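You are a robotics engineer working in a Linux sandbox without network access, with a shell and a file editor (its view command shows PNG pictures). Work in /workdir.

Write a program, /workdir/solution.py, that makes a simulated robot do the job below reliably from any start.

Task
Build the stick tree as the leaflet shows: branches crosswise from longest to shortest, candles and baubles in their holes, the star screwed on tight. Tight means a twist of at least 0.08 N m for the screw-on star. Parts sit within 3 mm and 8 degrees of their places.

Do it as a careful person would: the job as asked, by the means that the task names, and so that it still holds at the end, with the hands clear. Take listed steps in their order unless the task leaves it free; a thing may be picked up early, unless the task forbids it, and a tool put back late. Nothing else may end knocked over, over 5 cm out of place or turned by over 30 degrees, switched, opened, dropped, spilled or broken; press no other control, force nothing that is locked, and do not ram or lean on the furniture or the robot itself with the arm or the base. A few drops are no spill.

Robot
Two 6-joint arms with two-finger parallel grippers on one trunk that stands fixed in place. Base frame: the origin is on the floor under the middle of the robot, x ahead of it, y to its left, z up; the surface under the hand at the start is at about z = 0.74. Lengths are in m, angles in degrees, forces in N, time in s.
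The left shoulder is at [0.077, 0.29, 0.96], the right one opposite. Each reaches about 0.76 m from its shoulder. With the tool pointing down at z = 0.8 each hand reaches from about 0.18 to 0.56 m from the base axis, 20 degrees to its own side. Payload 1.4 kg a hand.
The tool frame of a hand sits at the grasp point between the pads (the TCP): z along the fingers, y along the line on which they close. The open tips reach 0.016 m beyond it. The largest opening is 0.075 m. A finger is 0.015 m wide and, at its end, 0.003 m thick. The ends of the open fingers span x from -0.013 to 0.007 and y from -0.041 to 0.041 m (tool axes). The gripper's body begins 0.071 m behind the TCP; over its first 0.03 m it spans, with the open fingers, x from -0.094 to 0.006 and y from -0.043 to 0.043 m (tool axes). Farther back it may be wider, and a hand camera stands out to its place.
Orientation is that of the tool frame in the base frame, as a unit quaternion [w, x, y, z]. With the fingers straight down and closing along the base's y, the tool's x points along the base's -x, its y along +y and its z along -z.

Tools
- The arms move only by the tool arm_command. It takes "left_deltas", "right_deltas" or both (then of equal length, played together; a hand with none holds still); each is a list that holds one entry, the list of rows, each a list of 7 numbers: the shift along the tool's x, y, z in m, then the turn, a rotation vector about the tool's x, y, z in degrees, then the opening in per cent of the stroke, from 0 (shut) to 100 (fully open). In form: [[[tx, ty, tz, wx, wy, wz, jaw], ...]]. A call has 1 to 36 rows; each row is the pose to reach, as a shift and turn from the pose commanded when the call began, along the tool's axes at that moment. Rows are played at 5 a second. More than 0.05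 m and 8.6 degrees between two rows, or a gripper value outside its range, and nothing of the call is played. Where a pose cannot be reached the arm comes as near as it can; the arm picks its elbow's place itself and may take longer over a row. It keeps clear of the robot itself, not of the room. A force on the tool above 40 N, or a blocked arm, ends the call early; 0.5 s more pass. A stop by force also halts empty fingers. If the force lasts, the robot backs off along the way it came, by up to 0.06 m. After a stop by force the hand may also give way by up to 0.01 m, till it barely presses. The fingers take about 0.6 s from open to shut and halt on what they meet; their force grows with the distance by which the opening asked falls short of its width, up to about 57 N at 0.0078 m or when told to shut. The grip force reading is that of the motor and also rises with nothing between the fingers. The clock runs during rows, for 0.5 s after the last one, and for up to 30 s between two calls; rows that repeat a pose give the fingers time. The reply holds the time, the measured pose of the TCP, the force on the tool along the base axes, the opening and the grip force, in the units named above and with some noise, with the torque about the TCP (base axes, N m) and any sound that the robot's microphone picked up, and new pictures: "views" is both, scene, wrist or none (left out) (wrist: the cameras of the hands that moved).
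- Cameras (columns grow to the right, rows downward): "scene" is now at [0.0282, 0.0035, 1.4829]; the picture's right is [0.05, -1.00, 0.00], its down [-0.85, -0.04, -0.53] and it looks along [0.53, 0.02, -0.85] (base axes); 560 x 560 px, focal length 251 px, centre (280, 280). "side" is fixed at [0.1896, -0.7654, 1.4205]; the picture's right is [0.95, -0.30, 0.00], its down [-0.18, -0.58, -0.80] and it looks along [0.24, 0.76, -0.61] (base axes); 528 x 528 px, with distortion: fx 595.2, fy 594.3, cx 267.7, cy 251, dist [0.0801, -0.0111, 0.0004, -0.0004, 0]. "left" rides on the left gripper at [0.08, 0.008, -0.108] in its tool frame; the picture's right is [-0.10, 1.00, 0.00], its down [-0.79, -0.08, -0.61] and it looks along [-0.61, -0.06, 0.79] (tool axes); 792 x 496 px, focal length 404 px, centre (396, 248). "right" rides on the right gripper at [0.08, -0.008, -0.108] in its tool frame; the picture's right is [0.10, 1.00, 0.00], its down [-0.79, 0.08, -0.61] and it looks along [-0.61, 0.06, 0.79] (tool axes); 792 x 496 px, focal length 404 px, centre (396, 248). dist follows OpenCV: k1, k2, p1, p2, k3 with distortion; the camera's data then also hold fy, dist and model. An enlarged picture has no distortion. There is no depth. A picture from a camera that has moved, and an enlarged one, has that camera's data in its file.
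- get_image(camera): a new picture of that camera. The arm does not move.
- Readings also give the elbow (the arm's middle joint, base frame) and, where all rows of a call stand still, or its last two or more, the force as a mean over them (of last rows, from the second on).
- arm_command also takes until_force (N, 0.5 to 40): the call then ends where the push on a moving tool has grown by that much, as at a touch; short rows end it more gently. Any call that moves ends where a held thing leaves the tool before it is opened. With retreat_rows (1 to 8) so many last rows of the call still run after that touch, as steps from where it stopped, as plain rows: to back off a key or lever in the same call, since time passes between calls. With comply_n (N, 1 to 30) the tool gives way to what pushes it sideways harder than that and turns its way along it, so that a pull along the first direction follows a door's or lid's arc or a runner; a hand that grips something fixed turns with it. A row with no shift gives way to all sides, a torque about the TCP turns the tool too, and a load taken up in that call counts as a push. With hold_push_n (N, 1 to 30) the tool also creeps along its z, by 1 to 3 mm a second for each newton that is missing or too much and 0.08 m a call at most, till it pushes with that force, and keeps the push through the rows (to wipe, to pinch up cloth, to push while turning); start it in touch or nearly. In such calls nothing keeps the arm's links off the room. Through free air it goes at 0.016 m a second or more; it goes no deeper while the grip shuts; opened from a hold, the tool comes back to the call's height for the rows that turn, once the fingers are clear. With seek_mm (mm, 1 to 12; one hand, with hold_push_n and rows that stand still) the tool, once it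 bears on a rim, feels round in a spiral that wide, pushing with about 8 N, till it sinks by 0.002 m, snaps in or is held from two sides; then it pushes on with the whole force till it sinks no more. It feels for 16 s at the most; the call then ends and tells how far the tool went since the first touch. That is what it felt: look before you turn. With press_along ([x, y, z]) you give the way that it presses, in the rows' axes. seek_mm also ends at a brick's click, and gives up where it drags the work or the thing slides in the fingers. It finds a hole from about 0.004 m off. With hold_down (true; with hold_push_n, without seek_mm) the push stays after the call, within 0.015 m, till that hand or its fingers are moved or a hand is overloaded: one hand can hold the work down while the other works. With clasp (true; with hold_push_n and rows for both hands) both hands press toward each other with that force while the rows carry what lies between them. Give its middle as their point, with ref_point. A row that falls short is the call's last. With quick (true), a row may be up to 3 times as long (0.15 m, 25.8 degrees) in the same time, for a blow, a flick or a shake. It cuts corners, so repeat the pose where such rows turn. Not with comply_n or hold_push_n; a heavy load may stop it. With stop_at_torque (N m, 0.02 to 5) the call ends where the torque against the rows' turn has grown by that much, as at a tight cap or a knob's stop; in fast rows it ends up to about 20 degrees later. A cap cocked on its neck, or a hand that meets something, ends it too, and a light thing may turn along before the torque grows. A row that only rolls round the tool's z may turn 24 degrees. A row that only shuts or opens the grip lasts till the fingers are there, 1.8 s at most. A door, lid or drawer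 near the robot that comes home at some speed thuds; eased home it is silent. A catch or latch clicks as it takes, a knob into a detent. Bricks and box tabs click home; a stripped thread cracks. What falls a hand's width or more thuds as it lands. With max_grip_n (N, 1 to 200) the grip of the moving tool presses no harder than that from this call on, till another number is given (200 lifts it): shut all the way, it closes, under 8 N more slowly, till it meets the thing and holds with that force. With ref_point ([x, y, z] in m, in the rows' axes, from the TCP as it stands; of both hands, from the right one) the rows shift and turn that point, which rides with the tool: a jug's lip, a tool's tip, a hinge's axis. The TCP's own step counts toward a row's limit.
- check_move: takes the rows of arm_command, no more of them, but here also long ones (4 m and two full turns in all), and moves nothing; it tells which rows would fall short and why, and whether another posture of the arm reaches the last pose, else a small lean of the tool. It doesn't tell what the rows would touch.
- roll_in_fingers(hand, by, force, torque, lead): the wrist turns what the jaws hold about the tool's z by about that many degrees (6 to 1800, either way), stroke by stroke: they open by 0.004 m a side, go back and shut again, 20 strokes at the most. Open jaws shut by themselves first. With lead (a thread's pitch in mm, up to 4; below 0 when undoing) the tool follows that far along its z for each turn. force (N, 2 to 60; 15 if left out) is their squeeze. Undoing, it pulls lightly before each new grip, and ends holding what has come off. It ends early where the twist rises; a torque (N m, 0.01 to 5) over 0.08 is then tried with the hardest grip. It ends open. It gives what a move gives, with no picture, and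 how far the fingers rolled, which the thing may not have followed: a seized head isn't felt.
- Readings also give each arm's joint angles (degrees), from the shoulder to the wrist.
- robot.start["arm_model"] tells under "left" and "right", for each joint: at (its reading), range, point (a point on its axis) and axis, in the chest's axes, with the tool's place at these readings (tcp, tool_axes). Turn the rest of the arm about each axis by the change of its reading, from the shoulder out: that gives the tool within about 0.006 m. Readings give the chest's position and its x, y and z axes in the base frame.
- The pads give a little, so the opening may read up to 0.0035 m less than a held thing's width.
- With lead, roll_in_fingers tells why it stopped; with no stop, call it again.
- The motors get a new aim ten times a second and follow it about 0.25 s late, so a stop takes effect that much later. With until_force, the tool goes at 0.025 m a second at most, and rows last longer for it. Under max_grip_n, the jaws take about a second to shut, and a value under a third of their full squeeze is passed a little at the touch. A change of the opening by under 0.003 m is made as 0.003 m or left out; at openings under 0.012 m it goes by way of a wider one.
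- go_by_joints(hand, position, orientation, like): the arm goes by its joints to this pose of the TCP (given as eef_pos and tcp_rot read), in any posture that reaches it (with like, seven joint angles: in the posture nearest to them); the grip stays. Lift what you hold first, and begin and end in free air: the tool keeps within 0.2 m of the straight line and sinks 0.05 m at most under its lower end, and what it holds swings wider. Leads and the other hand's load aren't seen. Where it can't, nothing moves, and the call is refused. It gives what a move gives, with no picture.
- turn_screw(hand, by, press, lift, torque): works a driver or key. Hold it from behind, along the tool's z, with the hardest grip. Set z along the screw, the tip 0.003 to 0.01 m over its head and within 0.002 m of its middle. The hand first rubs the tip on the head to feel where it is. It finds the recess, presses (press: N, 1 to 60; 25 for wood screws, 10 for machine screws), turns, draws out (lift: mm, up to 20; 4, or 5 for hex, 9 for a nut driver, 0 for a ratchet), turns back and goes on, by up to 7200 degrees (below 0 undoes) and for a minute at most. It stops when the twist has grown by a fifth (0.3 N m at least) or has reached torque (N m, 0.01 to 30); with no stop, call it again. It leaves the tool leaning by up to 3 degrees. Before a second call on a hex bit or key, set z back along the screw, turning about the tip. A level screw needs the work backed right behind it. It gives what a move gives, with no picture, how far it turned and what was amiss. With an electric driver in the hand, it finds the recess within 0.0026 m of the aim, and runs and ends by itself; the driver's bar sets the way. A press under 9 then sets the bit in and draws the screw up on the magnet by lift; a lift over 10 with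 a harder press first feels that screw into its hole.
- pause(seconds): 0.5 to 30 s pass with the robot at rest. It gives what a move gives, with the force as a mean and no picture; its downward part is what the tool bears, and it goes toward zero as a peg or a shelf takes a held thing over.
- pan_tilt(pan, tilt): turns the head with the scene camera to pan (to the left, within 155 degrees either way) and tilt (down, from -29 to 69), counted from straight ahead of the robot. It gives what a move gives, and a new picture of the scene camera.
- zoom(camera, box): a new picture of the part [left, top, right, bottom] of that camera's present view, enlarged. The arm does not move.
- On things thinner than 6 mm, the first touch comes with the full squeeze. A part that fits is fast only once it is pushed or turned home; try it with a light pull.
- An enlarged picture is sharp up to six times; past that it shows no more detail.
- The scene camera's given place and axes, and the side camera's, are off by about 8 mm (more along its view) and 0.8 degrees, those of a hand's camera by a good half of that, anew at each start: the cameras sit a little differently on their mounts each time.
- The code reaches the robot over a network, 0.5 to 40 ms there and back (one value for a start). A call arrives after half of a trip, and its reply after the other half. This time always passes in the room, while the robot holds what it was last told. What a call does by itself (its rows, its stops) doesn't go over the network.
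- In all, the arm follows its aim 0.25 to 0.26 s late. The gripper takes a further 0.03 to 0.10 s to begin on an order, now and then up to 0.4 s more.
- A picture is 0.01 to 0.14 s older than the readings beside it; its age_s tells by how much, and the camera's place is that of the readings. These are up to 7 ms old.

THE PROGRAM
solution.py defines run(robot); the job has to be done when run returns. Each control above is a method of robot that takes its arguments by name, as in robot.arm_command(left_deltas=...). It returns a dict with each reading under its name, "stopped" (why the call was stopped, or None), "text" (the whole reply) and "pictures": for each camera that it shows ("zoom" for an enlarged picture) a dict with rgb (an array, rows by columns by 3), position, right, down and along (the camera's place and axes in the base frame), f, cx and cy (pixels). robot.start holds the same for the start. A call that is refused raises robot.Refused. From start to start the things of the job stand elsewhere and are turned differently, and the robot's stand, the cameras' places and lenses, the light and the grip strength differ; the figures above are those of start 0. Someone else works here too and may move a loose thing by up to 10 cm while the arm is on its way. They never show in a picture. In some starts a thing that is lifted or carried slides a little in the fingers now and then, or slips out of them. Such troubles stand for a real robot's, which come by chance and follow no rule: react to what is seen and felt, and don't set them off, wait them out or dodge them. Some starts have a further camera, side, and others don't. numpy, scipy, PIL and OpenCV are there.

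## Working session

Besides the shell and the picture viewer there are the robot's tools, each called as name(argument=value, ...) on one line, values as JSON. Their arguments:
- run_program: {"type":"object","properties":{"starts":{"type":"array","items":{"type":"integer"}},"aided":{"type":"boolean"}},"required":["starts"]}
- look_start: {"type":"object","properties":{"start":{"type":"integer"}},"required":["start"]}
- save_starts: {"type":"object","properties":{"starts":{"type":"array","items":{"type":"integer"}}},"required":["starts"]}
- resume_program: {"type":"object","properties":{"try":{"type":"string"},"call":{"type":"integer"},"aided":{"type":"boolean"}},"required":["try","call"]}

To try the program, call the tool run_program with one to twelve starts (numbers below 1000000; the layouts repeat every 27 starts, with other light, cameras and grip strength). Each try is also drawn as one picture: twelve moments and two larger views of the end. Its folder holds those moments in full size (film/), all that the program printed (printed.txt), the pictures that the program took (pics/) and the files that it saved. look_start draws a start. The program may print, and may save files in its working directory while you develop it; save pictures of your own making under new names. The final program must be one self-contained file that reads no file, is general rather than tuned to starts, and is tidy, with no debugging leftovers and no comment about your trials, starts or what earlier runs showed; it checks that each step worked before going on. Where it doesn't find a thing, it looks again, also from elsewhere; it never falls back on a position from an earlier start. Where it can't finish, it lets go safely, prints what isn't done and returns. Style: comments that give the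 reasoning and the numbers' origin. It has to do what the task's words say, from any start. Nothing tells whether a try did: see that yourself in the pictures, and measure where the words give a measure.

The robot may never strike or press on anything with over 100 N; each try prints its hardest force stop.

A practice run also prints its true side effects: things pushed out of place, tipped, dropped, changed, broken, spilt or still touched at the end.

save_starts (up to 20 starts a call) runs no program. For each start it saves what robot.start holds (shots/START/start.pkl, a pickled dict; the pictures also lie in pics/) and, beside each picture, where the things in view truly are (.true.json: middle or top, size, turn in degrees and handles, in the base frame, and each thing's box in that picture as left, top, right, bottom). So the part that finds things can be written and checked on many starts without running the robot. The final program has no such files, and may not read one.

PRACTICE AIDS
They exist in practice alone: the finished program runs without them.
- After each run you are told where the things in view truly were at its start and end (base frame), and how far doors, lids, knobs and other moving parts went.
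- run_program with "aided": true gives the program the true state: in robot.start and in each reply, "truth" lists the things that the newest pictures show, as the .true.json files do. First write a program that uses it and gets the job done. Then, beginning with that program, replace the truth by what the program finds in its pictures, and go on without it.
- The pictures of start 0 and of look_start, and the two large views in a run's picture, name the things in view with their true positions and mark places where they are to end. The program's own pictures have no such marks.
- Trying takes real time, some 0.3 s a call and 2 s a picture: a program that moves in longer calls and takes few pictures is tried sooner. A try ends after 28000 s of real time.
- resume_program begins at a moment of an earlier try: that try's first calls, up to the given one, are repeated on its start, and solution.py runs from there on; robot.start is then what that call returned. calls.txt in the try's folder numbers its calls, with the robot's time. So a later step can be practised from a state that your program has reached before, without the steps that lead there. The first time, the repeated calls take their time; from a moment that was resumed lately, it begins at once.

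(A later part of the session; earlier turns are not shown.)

run_program(starts=[28,29,31,32,36,37,38,44,46,47,51,52], aided=true)

```text
start 28: the program ran to its end; ended at 1698 s after 935 calls; force stops 0; side effects: none; picture: runs/029_start28/film.png
truly, at the start (base frame, m): square trunk rod middle [0.574, 0.075, 0.855], turned -90.0 degrees; tree branch middle [0.443, 0.39, 0.759], turned -3.0 degrees; tree branch middle [0.509, -0.262, 0.759], turned -90.0 degrees; tree branch middle [0.417, -0.302, 0.759], turned -110.0 degrees; tree branch middle [0.509, 0.262, 0.759], turned -90.0 degrees; tree branch middle [0.318, 0.266, 0.759], turned 100.0 degrees; tree branch middle [0.286, -0.019, 0.759], turned -122.0 degrees; tree branch middle [0.309, -0.202, 0.759], turned -104.0 degrees; tree branch middle [0.402, 0.208, 0.759], turned 94.0 degrees; wooden candle middle [0.572, 0.165, 0.783], turned -90.0 degrees; wooden candle middle [0.572, -0.165, 0.783], turned -90.0 degrees; wooden candle middle [0.572, 0.22, 0.783], turned -90.0 degrees; wooden candle middle [0.572, -0.22, 0.783], turned -90.0 degrees; wooden bauble middle [0.448, 0.231, 0.764], turned -134.0 degrees; wooden bauble middle [0.572, -0.275, 0.766], turned -90.0 degrees; wooden bauble middle [0.349, 0.152, 0.764], turned 174.0 degrees
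truly, at the end (base frame, m): square trunk rod middle [0.446, 0.004, 0.875], turned -97.0 degrees; tree branch middle [0.446, 0.004, 0.819], turned -98.0 degrees; tree branch middle [0.446, 0.004, 0.839], turned 171.0 degrees; tree branch middle [0.446, 0.004, 0.859], turned -99.0 degrees; tree branch middle [0.446, 0.004, 0.879], turned -9.0 degrees; tree branch middle [0.446, 0.004, 0.899], turned 80.0 degrees; tree branch middle [0.446, 0.004, 0.919], turned 170.0 degrees; tree branch middle [0.446, 0.004, 0.939], turned -100.0 degrees; tree branch middle [0.446, 0.004, 0.959], turned 170.0 degrees; wooden candle middle [0.462, 0.117, 0.848], turned -173.0 degrees; wooden candle middle [0.547, -0.011, 0.868], turned -26.0 degrees; wooden candle middle [0.346, 0.019, 0.868], turned -85.0 degrees; wooden candle middle [0.431, -0.109, 0.848], turned -23.0 degrees; wooden bauble middle [0.497, -0.005, 0.931], turned -175.0 degrees; wooden bauble middle [0.436, -0.059, 0.911], turned -26.0 degrees; wooden bauble middle [0.457, 0.068, 0.911], turned 125.0 degrees
DONE

start 29: the program ran to its end; ended at 1977 s after 1068 calls; force stops 0; side effects: none; picture: runs/029_start29/film.png
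truly, at the start (base frame, m): square trunk rod middle [0.574, 0.125, 0.855], turned -90.0 degrees; tree branch middle [0.362, 0.426, 0.759], turned -95.0 degrees; tree branch middle [0.534, -0.24, 0.759], turned -90.0 degrees; tree branch middle [0.389, -0.212, 0.759], turned -90.0 degrees; tree branch middle [0.515, 0.238, 0.759], turned 79.0 degrees; tree branch middle [0.281, 0.393, 0.759], turned -105.0 degrees; tree branch middle [0.449, -0.212, 0.759], turned -90.0 degrees; tree branch middle [0.306, 0.067, 0.759], turned 61.0 degrees; tree branch middle [0.515, 0.445, 0.759], turned -177.0 degrees; wooden candle middle [0.572, 0.215, 0.783], turned -90.0 degrees; wooden candle middle [0.572, -0.115, 0.783], turned -90.0 degrees; wooden candle middle [0.572, 0.27, 0.783], turned -90.0 degrees; wooden candle middle [0.572, -0.17, 0.783], turned -90.0 degrees; wooden bauble middle [0.542, 0.404, 0.757], turned 66.0 degrees; wooden bauble middle [0.61, -0.18, 0.755], turned -12.0 degrees; wooden bauble middle [0.38, 0.218, 0.764], turned -91.0 degrees
truly, at the end (base frame, m): square trunk rod middle [0.447, 0.053, 0.875], turned -97.0 degrees; tree branch middle [0.447, 0.053, 0.819], turned 82.0 degrees; tree branch middle [0.447, 0.053, 0.839], turned 171.0 degrees; tree branch middle [0.447, 0.053, 0.859], turned -99.0 degrees; tree branch middle [0.447, 0.053, 0.879], turned 171.0 degrees; tree branch middle [0.447, 0.053, 0.899], turned 80.0 degrees; tree branch middle [0.447, 0.053, 0.919], turned 170.0 degrees; tree branch middle [0.447, 0.053, 0.939], turned 80.0 degrees; tree branch middle [0.447, 0.053, 0.959], turned 170.0 degrees; wooden candle middle [0.347, 0.068, 0.868], turned -80.0 degrees; wooden candle middle [0.463, 0.166, 0.848],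 turned 179.0 degrees; wooden candle middle [0.548, 0.037, 0.868], turned 167.0 degrees; wooden candle middle [0.432, -0.061, 0.848], turned -23.0 degrees; wooden bauble middle [0.458, 0.116, 0.911], turned 125.0 degrees; wooden bauble middle [0.498, 0.044, 0.931], turned -26.0 degrees; wooden bauble middle [0.397, 0.062, 0.931], turned -33.0 degrees
DONE

start 31: the program ran to its end; ended at 2409 s after 1166 calls; force stops 0; side effects: none; picture: runs/029_start31/film.png
truly, at the start (base frame, m): square trunk rod middle [0.574, 0.125, 0.855], turned -90.0 degrees; tree branch middle [0.449, 0.312, 0.759], turned -90.0 degrees; tree branch middle [0.525, -0.16, 0.759], turned 83.0 degrees; tree branch middle [0.433, -0.21, 0.759], turned -107.0 degrees; tree branch middle [0.366, 0.369, 0.759], turned 77.0 degrees; tree branch middle [0.29, 0.124, 0.759], turned -54.0 degrees; tree branch middle [0.313, -0.149, 0.759], turned -88.0 degrees; tree branch middle [0.264, -0.014, 0.755], turned -85.0 degrees; tree branch middle [0.485, 0.138, 0.759], turned -178.0 degrees; wooden candle middle [0.572, 0.215, 0.783], turned -90.0 degrees; wooden candle middle [0.572, -0.115, 0.783], turned -90.0 degrees; wooden candle middle [0.572, 0.27, 0.783], turned -90.0 degrees; wooden candle middle [0.572, -0.17, 0.783], turned -90.0 degrees; wooden bauble middle [0.501, 0.2, 0.764], turned -147.0 degrees; wooden bauble middle [0.604, -0.163, 0.755], turned 72.0 degrees; wooden bauble middle [0.547, 0.167, 0.764], turned -171.0 degrees
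truly, at the end (base frame, m): square trunk rod middle [0.447, 0.049, 0.875], turned -92.0 degrees; tree branch middle [0.448, 0.049, 0.819], turned -91.0 degrees; tree branch middle [0.448, 0.049, 0.839], turned -2.0 degrees; tree branch middle [0.448, 0.049, 0.859], turned -92.0 degrees; tree branch middle [0.447, 0.049, 0.879], turned -2.0 degrees; tree branch middle [0.447, 0.049, 0.899], turned -95.0 degrees; tree branch middle [0.447, 0.048, 0.919], turned 176.0 degrees; tree branch middle [0.447, 0.048, 0.939], turned -93.0 degrees; tree branch middle [0.447, 0.048, 0.959], turned 177.0 degrees; wooden candle middle [0.549, 0.047, 0.868], turned -162.0 degrees; wooden candle middle [0.449, 0.163, 0.848], turned -151.0 degrees; wooden candle middle [0.346, 0.053, 0.868], turned -87.0 degrees; wooden candle middle [0.446, -0.065, 0.848], turned -19.0 degrees; wooden bauble middle [0.498, 0.045, 0.931], turned -171.0 degrees; wooden bauble middle [0.442, -0.015, 0.911], turned 157.0 degrees; wooden bauble middle [0.443, 0.138, 0.883], turned -166.0 degrees
FAILED the bauble is not to be seen 16

start 32: the program ran to its end; ended at 1701 s after 933 calls; force stops 0; side effects: none; picture: runs/029_start32/film.png
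truly, at the start (base frame, m): square trunk rod middle [0.524, 0.125, 0.855], turned -90.0 degrees; tree branch middle [0.399, 0.312, 0.759], turned -90.0 degrees; tree branch middle [0.459, -0.212, 0.759], turned -90.0 degrees; tree branch middle [0.339, -0.212, 0.759], turned -90.0 degrees; tree branch middle [0.459, 0.279, 0.759], turned 91.0 degrees; tree branch middle [0.334, 0.344, 0.759], turned -83.0 degrees; tree branch middle [0.399, -0.212, 0.759], turned -90.0 degrees; tree branch middle [0.257, -0.153, 0.759], turned -72.0 degrees; tree branch middle [0.267, 0.111, 0.759], turned -177.0 degrees; wooden candle middle [0.522, 0.215, 0.783], turned -90.0 degrees; wooden candle middle [0.522, -0.115, 0.783], turned -90.0 degrees; wooden candle middle [0.522, 0.27, 0.783], turned -90.0 degrees; wooden candle middle [0.522, -0.17, 0.783], turned -90.0 degrees; wooden bauble middle [0.499, 0.073, 0.764], turned 15.0 degrees; wooden bauble middle [0.482, -0.061, 0.764], turned -119.0 degrees; wooden bauble middle [0.357, 0.144, 0.764], turned -157.0 degrees
truly, at the end (base frame, m): square trunk rod middle [0.396, 0.053, 0.875], turned -99.0 degrees; tree branch middle [0.396, 0.053, 0.819], turned 80.0 degrees; tree branch middle [0.396, 0.053, 0.839], turned 169.0 degrees; tree branch middle [0.396, 0.053, 0.859], turned -101.0 degrees; tree branch middle [0.396, 0.053, 0.879], turned 168.0 degrees; tree branch middle [0.396, 0.053, 0.899], turned 78.0 degrees; tree branch middle [0.396, 0.054, 0.919], turned 168.0 degrees; tree branch middle [0.396, 0.054, 0.939], turned -102.0 degrees; tree branch middle [0.396, 0.054, 0.959], turned 168.0 degrees; wooden candle middle [0.495, 0.035, 0.868], turned 179.0 degrees; wooden candle middle [0.415, 0.165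, 0.848], turned 174.0 degrees; wooden candle middle [0.296, 0.072, 0.868], turned -104.0 degrees; wooden candle middle [0.376, -0.059, 0.848], turned -27.0 degrees; wooden bauble middle [0.383, -0.009, 0.911], turned 29.0 degrees; wooden bauble middle [0.346, 0.064, 0.931], turned 164.0 degrees; wooden bauble middle [0.409, 0.116, 0.911], turned 119.0 degrees
DONE

start 36: the program ran to its end; ended at 1234 s after 669 calls; force stops 0; side effects: none; picture: runs/029_start36/film.png
truly, at the start (base frame, m): square trunk rod middle [0.574, 0.025, 0.855], turned -90.0 degrees; tree branch middle [0.427, 0.317, 0.759], turned 87.0 degrees; tree branch middle [0.515, -0.27, 0.759], turned 94.0 degrees; tree branch middle [0.389, -0.312, 0.759], turned -90.0 degrees; tree branch middle [0.509, 0.212, 0.759], turned -90.0 degrees; tree branch middle [0.303, 0.277, 0.759], turned 84.0 degrees; tree branch middle [0.449, -0.312, 0.759], turned -90.0 degrees; tree branch middle [0.306, -0.32, 0.759], turned -161.0 degrees; tree branch middle [0.308, 0.03, 0.759], turned 59.0 degrees; wooden candle middle [0.572, 0.115, 0.783], turned -90.0 degrees; wooden candle middle [0.572, -0.215, 0.783], turned -90.0 degrees; wooden candle middle [0.572, 0.17, 0.783], turned -90.0 degrees; wooden candle middle [0.572, -0.27, 0.783], turned -90.0 degrees; wooden bauble middle [0.536, -0.091, 0.764], turned 45.0 degrees; wooden bauble middle [0.65, -0.388, 0.748], turned -104.0 degrees; wooden bauble middle [0.381, 0.255, 0.764], turned -115.0 degrees
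truly, at the end (base frame, m): square trunk rod middle [0.448, -0.049, 0.875], turned -89.0 degrees; tree branch middle [0.449, -0.05, 0.819], turned -89.0 degrees; tree branch middle [0.449, -0.049, 0.839], turned 1.0 degrees; tree branch middle [0.448, -0.049, 0.859], turned 91.0 degrees; tree branch middle [0.448, -0.049, 0.879], turned 1.0 degrees; tree branch middle [0.448, -0.049, 0.899], turned 91.0 degrees; tree branch middle [0.447, -0.049, 0.919], turned -178.0 degrees; tree branch middle [0.447, -0.049, 0.939], turned 91.0 degrees; tree branch middle [0.447, -0.049, 0.959], turned 1.0 degrees; wooden candle middle [0.452, -0.164, 0.848], turned 0.0 degrees; wooden candle middle [0.347, -0.051, 0.868], turned -104.0 degrees; wooden candle middle [0.447, 0.064, 0.848], turned -163.0 degrees; wooden candle middle [0.55, -0.048, 0.868], turned -1.0 degrees; wooden bauble middle [0.447, 0.016, 0.911], turned -70.0 degrees; wooden bauble middle [0.65, -0.388, 0.748], turned -104.0 degrees; wooden bauble middle [0.499, -0.047, 0.931], turned -127.0 degrees
FAILED there is no way to take the bauble 16

start 37: the program ran to its end; ended at 1868 s after 977 calls; force stops 0; side effects: none; picture: runs/029_start37/film.png
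truly, at the start (base frame, m): square trunk rod middle [0.524, 0.125, 0.855], turned -90.0 degrees; tree branch middle [0.399, 0.312, 0.759], turned -90.0 degrees; tree branch middle [0.459, -0.212, 0.759], turned -90.0 degrees; tree branch middle [0.339, -0.212, 0.759], turned -90.0 degrees; tree branch middle [0.463, 0.229, 0.759], turned 88.0 degrees; tree branch middle [0.246, 0.218, 0.759], turned -59.0 degrees; tree branch middle [0.22, -0.203, 0.755], turned 90.0 degrees; tree branch middle [0.215, -0.049, 0.756], turned -76.0 degrees; tree branch middle [0.339, 0.312, 0.759], turned -90.0 degrees; wooden candle middle [0.522, 0.215, 0.783], turned -90.0 degrees; wooden candle middle [0.522, -0.115, 0.783], turned -90.0 degrees; wooden candle middle [0.522, 0.27, 0.783], turned -90.0 degrees; wooden candle middle [0.522, -0.17, 0.783], turned -90.0 degrees; wooden bauble middle [0.539, 0.079, 0.764], turned 60.0 degrees; wooden bauble middle [0.398, -0.209, 0.764], turned -13.0 degrees; wooden bauble middle [0.271, 0.388, 0.764], turned -62.0 degrees
truly, at the end (base frame, m): square trunk rod middle [0.393, 0.049, 0.875], turned -99.0 degrees; tree branch middle [0.393, 0.049, 0.819], turned 80.0 degrees; tree branch middle [0.393, 0.049, 0.839], turned 169.0 degrees; tree branch middle [0.393, 0.049, 0.859], turned -101.0 degrees; tree branch middle [0.393, 0.049, 0.879], turned 168.0 degrees; tree branch middle [0.393, 0.049, 0.899], turned -102.0 degrees; tree branch middle [0.393, 0.05, 0.919], turned 168.0 degrees; tree branch middle [0.393, 0.05, 0.939], turned 78.0 degrees; tree branch middle [0.393, 0.05, 0.959], turned 167.0 degrees; wooden candle middle [0.294, 0.069, 0.868], turned -90.0 degrees; wooden candle middle [0.413, 0.162, 0.848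], turned 172.0 degrees; wooden candle middle [0.493, 0.03, 0.868], turned 165.0 degrees; wooden candle middle [0.374, -0.063, 0.848], turned -25.0 degrees; wooden bauble middle [0.38, -0.013, 0.911], turned -137.0 degrees; wooden bauble middle [0.343, 0.061, 0.931], turned -27.0 degrees; wooden bauble middle [0.444, 0.038, 0.931], turned -35.0 degrees
DONE

start 38: the program ran to its end; ended at 1556 s after 834 calls; force stops 0; side effects: none; picture: runs/029_start38/film.png
truly, at the start (base frame, m): square trunk rod middle [0.524, 0.025, 0.855], turned -90.0 degrees; tree branch middle [0.399, 0.212, 0.759], turned -90.0 degrees; tree branch middle [0.489, -0.147, 0.759], turned -6.0 degrees; tree branch middle [0.253, -0.111, 0.759], turned 87.0 degrees; tree branch middle [0.459, 0.212, 0.759], turned -90.0 degrees; tree branch middle [0.324, 0.232, 0.759], turned -64.0 degrees; tree branch middle [0.355, -0.35, 0.759], turned 73.0 degrees; tree branch middle [0.224, -0.348, 0.758], turned 53.0 degrees; tree branch middle [0.255, 0.086, 0.759], turned 150.0 degrees; wooden candle middle [0.522, 0.115, 0.783], turned -90.0 degrees; wooden candle middle [0.522, -0.215, 0.783], turned -90.0 degrees; wooden candle middle [0.522, 0.17, 0.783], turned -90.0 degrees; wooden candle middle [0.522, -0.27, 0.783], turned -90.0 degrees; wooden bauble middle [0.447, 0.347, 0.764], turned -16.0 degrees; wooden bauble middle [0.546, -0.345, 0.764], turned -70.0 degrees; wooden bauble middle [0.509, 0.362, 0.755], turned 81.0 degrees
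truly, at the end (base frame, m): square trunk rod middle [0.401, -0.047, 0.875], turned -96.0 degrees; tree branch middle [0.401, -0.047, 0.819], turned -96.0 degrees; tree branch middle [0.401, -0.047, 0.839], turned -7.0 degrees; tree branch middle [0.402, -0.048, 0.859], turned 83.0 degrees; tree branch middle [0.402, -0.048, 0.879], turned -8.0 degrees; tree branch middle [0.402, -0.048, 0.899], turned -98.0 degrees; tree branch middle [0.402, -0.048, 0.919], turned -8.0 degrees; tree branch middle [0.402, -0.048, 0.939], turned -98.0 degrees; tree branch middle [0.402, -0.048, 0.959], turned -9.0 degrees; wooden candle middle [0.414, 0.066, 0.848], turned -175.0 degrees; wooden candle middle [0.389, -0.161, 0.848], turned -26.0 degrees; wooden candle middle [0.3, -0.036, 0.868], turned -92.0 degrees; wooden candle middle [0.502, -0.06, 0.868], turned -2.0 degrees; wooden bauble middle [0.35, -0.041, 0.931], turned -29.0 degrees; wooden bauble middle [0.393, -0.111, 0.911], turned 20.0 degrees; wooden bauble middle [0.411, 0.015, 0.911], turned -23.0 degrees
DONE

start 44: the program ran to its end; ended at 2015 s after 1025 calls; force stops 0; side effects: none; picture: runs/029_start44/film.png
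truly, at the start (base frame, m): square trunk rod middle [0.574, 0.025, 0.855], turned -90.0 degrees; tree branch middle [0.449, 0.212, 0.759], turned -90.0 degrees; tree branch middle [0.509, -0.312, 0.759], turned -90.0 degrees; tree branch middle [0.317, -0.298, 0.759], turned 128.0 degrees; tree branch middle [0.507, 0.188, 0.759], turned 82.0 degrees; tree branch middle [0.342, 0.016, 0.759], turned 105.0 degrees; tree branch middle [0.449, -0.312, 0.759], turned -90.0 degrees; tree branch middle [0.307, -0.15, 0.759], turned -41.0 degrees; tree branch middle [0.271, 0.239, 0.757], turned 123.0 degrees; wooden candle middle [0.572, 0.115, 0.783], turned -90.0 degrees; wooden candle middle [0.572, -0.215, 0.783], turned -90.0 degrees; wooden candle middle [0.572, 0.17, 0.783], turned -90.0 degrees; wooden candle middle [0.572, -0.27, 0.783], turned -90.0 degrees; wooden bauble middle [0.405, 0.272, 0.764], turned -144.0 degrees; wooden bauble middle [0.539, -0.139, 0.764], turned 13.0 degrees; wooden bauble middle [0.354, 0.144, 0.764], turned 144.0 degrees
truly, at the end (base frame, m): square trunk rod middle [0.446, -0.046, 0.875], turned -99.0 degrees; tree branch middle [0.446, -0.046, 0.819], turned -100.0 degrees; tree branch middle [0.446, -0.046, 0.839], turned 170.0 degrees; tree branch middle [0.446, -0.046, 0.859], turned 79.0 degrees; tree branch middle [0.446, -0.046, 0.879], turned 169.0 degrees; tree branch middle [0.446, -0.046, 0.899], turned 78.0 degrees; tree branch middle [0.447, -0.046, 0.919], turned 168.0 degrees; tree branch middle [0.447, -0.046, 0.939], turned -102.0 degrees; tree branch middle [0.447, -0.046, 0.959], turned -12.0 degrees; wooden candle middle [0.427, -0.158, 0.848], turned -16.0 degrees; wooden candle middle [0.546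, -0.064, 0.868], turned -24.0 degrees; wooden candle middle [0.465, 0.066, 0.848], turned -178.0 degrees; wooden candle middle [0.347, -0.027, 0.868], turned -103.0 degrees; wooden bauble middle [0.46, 0.017, 0.911], turned 111.0 degrees; wooden bauble middle [0.497, -0.057, 0.931], turned -25.0 degrees; wooden bauble middle [0.433, -0.108, 0.911], turned 100.0 degrees
DONE

start 46: the program ran to its end; ended at 1992 s after 1152 calls; force stops 0; side effects: none; picture: runs/029_start46/film.png
truly, at the start (base frame, m): square trunk rod middle [0.624, 0.075, 0.855], turned -90.0 degrees; tree branch middle [0.499, 0.262, 0.759], turned -90.0 degrees; tree branch middle [0.559, -0.262, 0.759], turned -90.0 degrees; tree branch middle [0.32, -0.199, 0.756], turned 93.0 degrees; tree branch middle [0.559, 0.262, 0.759], turned -90.0 degrees; tree branch middle [0.314, 0.208, 0.756], turned -101.0 degrees; tree branch middle [0.457, -0.286, 0.759], turned -97.0 degrees; tree branch middle [0.379, -0.262, 0.759], turned -90.0 degrees; tree branch middle [0.401, 0.33, 0.759], turned 31.0 degrees; wooden candle middle [0.622, 0.165, 0.783], turned -90.0 degrees; wooden candle middle [0.622, -0.165, 0.783], turned -90.0 degrees; wooden candle middle [0.622, 0.22, 0.783], turned -90.0 degrees; wooden candle middle [0.622, -0.22, 0.783], turned -90.0 degrees; wooden bauble middle [0.617, 0.03, 0.764], turned 42.0 degrees; wooden bauble middle [0.52, -0.105, 0.764], turned 101.0 degrees; wooden bauble middle [0.395, 0.255, 0.764], turned -69.0 degrees
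truly, at the end (base frame, m): square trunk rod middle [0.497, 0.0, 0.875], turned -97.0 degrees; tree branch middle [0.497, 0.0, 0.819], turned -97.0 degrees; tree branch middle [0.497, 0.0, 0.839], turned 172.0 degrees; tree branch middle [0.497, 0.0, 0.859], turned 81.0 degrees; tree branch middle [0.497, 0.0, 0.879], turned -9.0 degrees; tree branch middle [0.497, 0.0, 0.899], turned -99.0 degrees; tree branch middle [0.497, 0.0, 0.919], turned 170.0 degrees; tree branch middle [0.497, 0.0, 0.939], turned -100.0 degrees; tree branch middle [0.497, 0.0, 0.959], turned -10.0 degrees; wooden candle middle [0.483, -0.113, 0.848], turned -77.0 degrees; wooden candle middle [0.397, 0.014, 0.868], turned -114.0 degrees; wooden candle middle [0.511, 0.113, 0.848], turned -171.0 degrees; wooden candle middle [0.597, -0.014, 0.868], turned -173.0 degrees; wooden bauble middle [0.487, -0.063, 0.911], turned 72.0 degrees; wooden bauble middle [0.507, 0.063, 0.911], turned 60.0 degrees; wooden bauble middle [0.446, 0.009, 0.931], turned -85.0 degrees
DONE

start 47: the program ran to its end; ended at 2335 s after 1244 calls; force stops 0; side effects: none; picture: runs/029_start47/film.png
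truly, at the start (base frame, m): square trunk rod middle [0.524, 0.125, 0.855], turned -90.0 degrees; tree branch middle [0.214, 0.287, 0.756], turned -95.0 degrees; tree branch middle [0.201, -0.221, 0.75], turned 88.0 degrees; tree branch middle [0.339, -0.212, 0.759], turned -90.0 degrees; tree branch middle [0.459, 0.312, 0.759], turned -90.0 degrees; tree branch middle [0.287, 0.329, 0.759], turned 96.0 degrees; tree branch middle [0.45, -0.275, 0.759], turned -91.0 degrees; tree branch middle [0.442, -0.117, 0.759], turned -143.0 degrees; tree branch middle [0.39, 0.394, 0.759], turned -134.0 degrees; wooden candle middle [0.522, 0.215, 0.783], turned -90.0 degrees; wooden candle middle [0.522, -0.115, 0.783], turned -90.0 degrees; wooden candle middle [0.522, 0.27, 0.783], turned -90.0 degrees; wooden candle middle [0.522, -0.17, 0.783], turned -90.0 degrees; wooden bauble middle [0.36, 0.159, 0.764], turned -84.0 degrees; wooden bauble middle [0.444, -0.181, 0.764], turned -88.0 degrees; wooden bauble middle [0.356, 0.308, 0.764], turned 77.0 degrees
truly, at the end (base frame, m): square trunk rod middle [0.396, 0.049, 0.875], turned -101.0 degrees; tree branch middle [0.397, 0.049, 0.819], turned -102.0 degrees; tree branch middle [0.397, 0.049, 0.839], turned 167.0 degrees; tree branch middle [0.396, 0.049, 0.859], turned -103.0 degrees; tree branch middle [0.396, 0.049, 0.879], turned 167.0 degrees; tree branch middle [0.396, 0.049, 0.899], turned 76.0 degrees; tree branch middle [0.396, 0.049, 0.919], turned 166.0 degrees; tree branch middle [0.396, 0.049, 0.939], turned -104.0 degrees; tree branch middle [0.396, 0.049, 0.959], turned 166.0 degrees; wooden candle middle [0.298, 0.072, 0.868], turned -104.0 degrees; wooden candle middle [0.42, 0.161, 0.848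], turned 164.0 degrees; wooden candle middle [0.496, 0.027, 0.868], turned 165.0 degrees; wooden candle middle [0.374, -0.062, 0.848], turned -32.0 degrees; wooden bauble middle [0.381, -0.013, 0.911], turned -44.0 degrees; wooden bauble middle [0.446, 0.037, 0.931], turned -92.0 degrees; wooden bauble middle [0.347, 0.062, 0.931], turned -148.0 degrees
DONE

start 51: the program ran to its end; ended at 2275 s after 1164 calls; force stops 0; side effects: none; picture: runs/029_start51/film.png
truly, at the start (base frame, m): square trunk rod middle [0.574, 0.125, 0.855], turned -90.0 degrees; tree branch middle [0.449, 0.312, 0.759], turned -90.0 degrees; tree branch middle [0.509, -0.212, 0.759], turned -90.0 degrees; tree branch middle [0.305, -0.024, 0.759], turned 60.0 degrees; tree branch middle [0.516, 0.374, 0.759], turned -96.0 degrees; tree branch middle [0.327, 0.256, 0.759], turned 92.0 degrees; tree branch middle [0.449, -0.212, 0.759], turned -90.0 degrees; tree branch middle [0.336, -0.248, 0.759], turned -110.0 degrees; tree branch middle [0.371, 0.427, 0.759], turned 173.0 degrees; wooden candle middle [0.572, 0.215, 0.783], turned -90.0 degrees; wooden candle middle [0.572, -0.115, 0.783], turned -90.0 degrees; wooden candle middle [0.572, -0.17, 0.783], turned -90.0 degrees; wooden bauble middle [0.276, 0.203, 0.754], turned -105.0 degrees; wooden bauble middle [0.523, -0.063, 0.764], turned 33.0 degrees; wooden bauble middle [0.483, 0.147, 0.764], turned -43.0 degrees; wooden bauble middle [0.604, -0.341, 0.755], turned 130.0 degrees
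truly, at the end (base frame, m): square trunk rod middle [0.446, 0.048, 0.875], turned -97.0 degrees; tree branch middle [0.446, 0.048, 0.819], turned -97.0 degrees; tree branch middle [0.446, 0.048, 0.839], turned 172.0 degrees; tree branch middle [0.446, 0.048, 0.859], turned 82.0 degrees; tree branch middle [0.446, 0.048, 0.879], turned 171.0 degrees; tree branch middle [0.446, 0.048, 0.899], turned 81.0 degrees; tree branch middle [0.446, 0.048, 0.919], turned 171.0 degrees; tree branch middle [0.446, 0.048, 0.939], turned -99.0 degrees; tree branch middle [0.446, 0.048, 0.959], turned 171.0 degrees; wooden candle middle [0.346, 0.062, 0.868], turned -93.0 degrees; wooden candle middle [0.46, 0.161, 0.848], turned 172.0 degrees; wooden candle middle [0.546, 0.035, 0.868], turned 167.0 degrees; wooden candle middle [0.432, -0.065, 0.848], turned -21.0 degrees; wooden bauble middle [0.497, 0.04, 0.931], turned -147.0 degrees; wooden bauble middle [0.436, -0.015, 0.911], turned -8.0 degrees; wooden bauble middle [0.456, 0.111, 0.911], turned 41.0 degrees
DONE

start 52: the program ran to its end; ended at 1875 s after 1092 calls; force stops 0; side effects: none; picture: runs/029_start52/film.png
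truly, at the start (base frame, m): square trunk rod middle [0.624, 0.025, 0.855], turned -90.0 degrees; tree branch middle [0.499, 0.212, 0.759], turned -90.0 degrees; tree branch middle [0.559, -0.312, 0.759], turned -90.0 degrees; tree branch middle [0.439, -0.312, 0.759], turned -90.0 degrees; tree branch middle [0.569, 0.328, 0.759], turned -92.0 degrees; tree branch middle [0.369, 0.096, 0.759], turned -133.0 degrees; tree branch middle [0.347, -0.178, 0.759], turned -94.0 degrees; tree branch middle [0.379, -0.312, 0.759], turned -90.0 degrees; tree branch middle [0.395, 0.241, 0.759], turned 142.0 degrees; wooden candle middle [0.622, 0.115, 0.783], turned -90.0 degrees; wooden candle middle [0.622, -0.215, 0.783], turned -90.0 degrees; wooden candle middle [0.622, 0.17, 0.783], turned -90.0 degrees; wooden candle middle [0.622, -0.27, 0.783], turned -90.0 degrees; wooden bauble middle [0.416, -0.015, 0.764], turned 171.0 degrees; wooden bauble middle [0.487, -0.334, 0.764], turned 12.0 degrees; wooden bauble middle [0.51, 0.058, 0.764], turned -82.0 degrees
truly, at the end (base frame, m): square trunk rod middle [0.498, -0.047, 0.875], turned -95.0 degrees; tree branch middle [0.498, -0.047, 0.819], turned -96.0 degrees; tree branch middle [0.498, -0.047, 0.839], turned -7.0 degrees; tree branch middle [0.498, -0.047, 0.859], turned -97.0 degrees; tree branch middle [0.498, -0.047, 0.879], turned 172.0 degrees; tree branch middle [0.498, -0.047, 0.899], turned -98.0 degrees; tree branch middle [0.498, -0.047, 0.919], turned 172.0 degrees; tree branch middle [0.499, -0.047, 0.939], turned 82.0 degrees; tree branch middle [0.499, -0.047, 0.959], turned 172.0 degrees; wooden candle middle [0.486, -0.16, 0.848], turned -81.0 degrees; wooden candle middle [0.398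, -0.035, 0.868], turned -106.0 degrees; wooden candle middle [0.511, 0.066, 0.848], turned -171.0 degrees; wooden candle middle [0.599, -0.059, 0.868], turned 180.0 degrees; wooden bauble middle [0.49, -0.11, 0.911], turned -112.0 degrees; wooden bauble middle [0.55, -0.054, 0.931], turned 37.0 degrees; wooden bauble middle [0.507, 0.016, 0.911], turned -172.0 degrees
DONE
```

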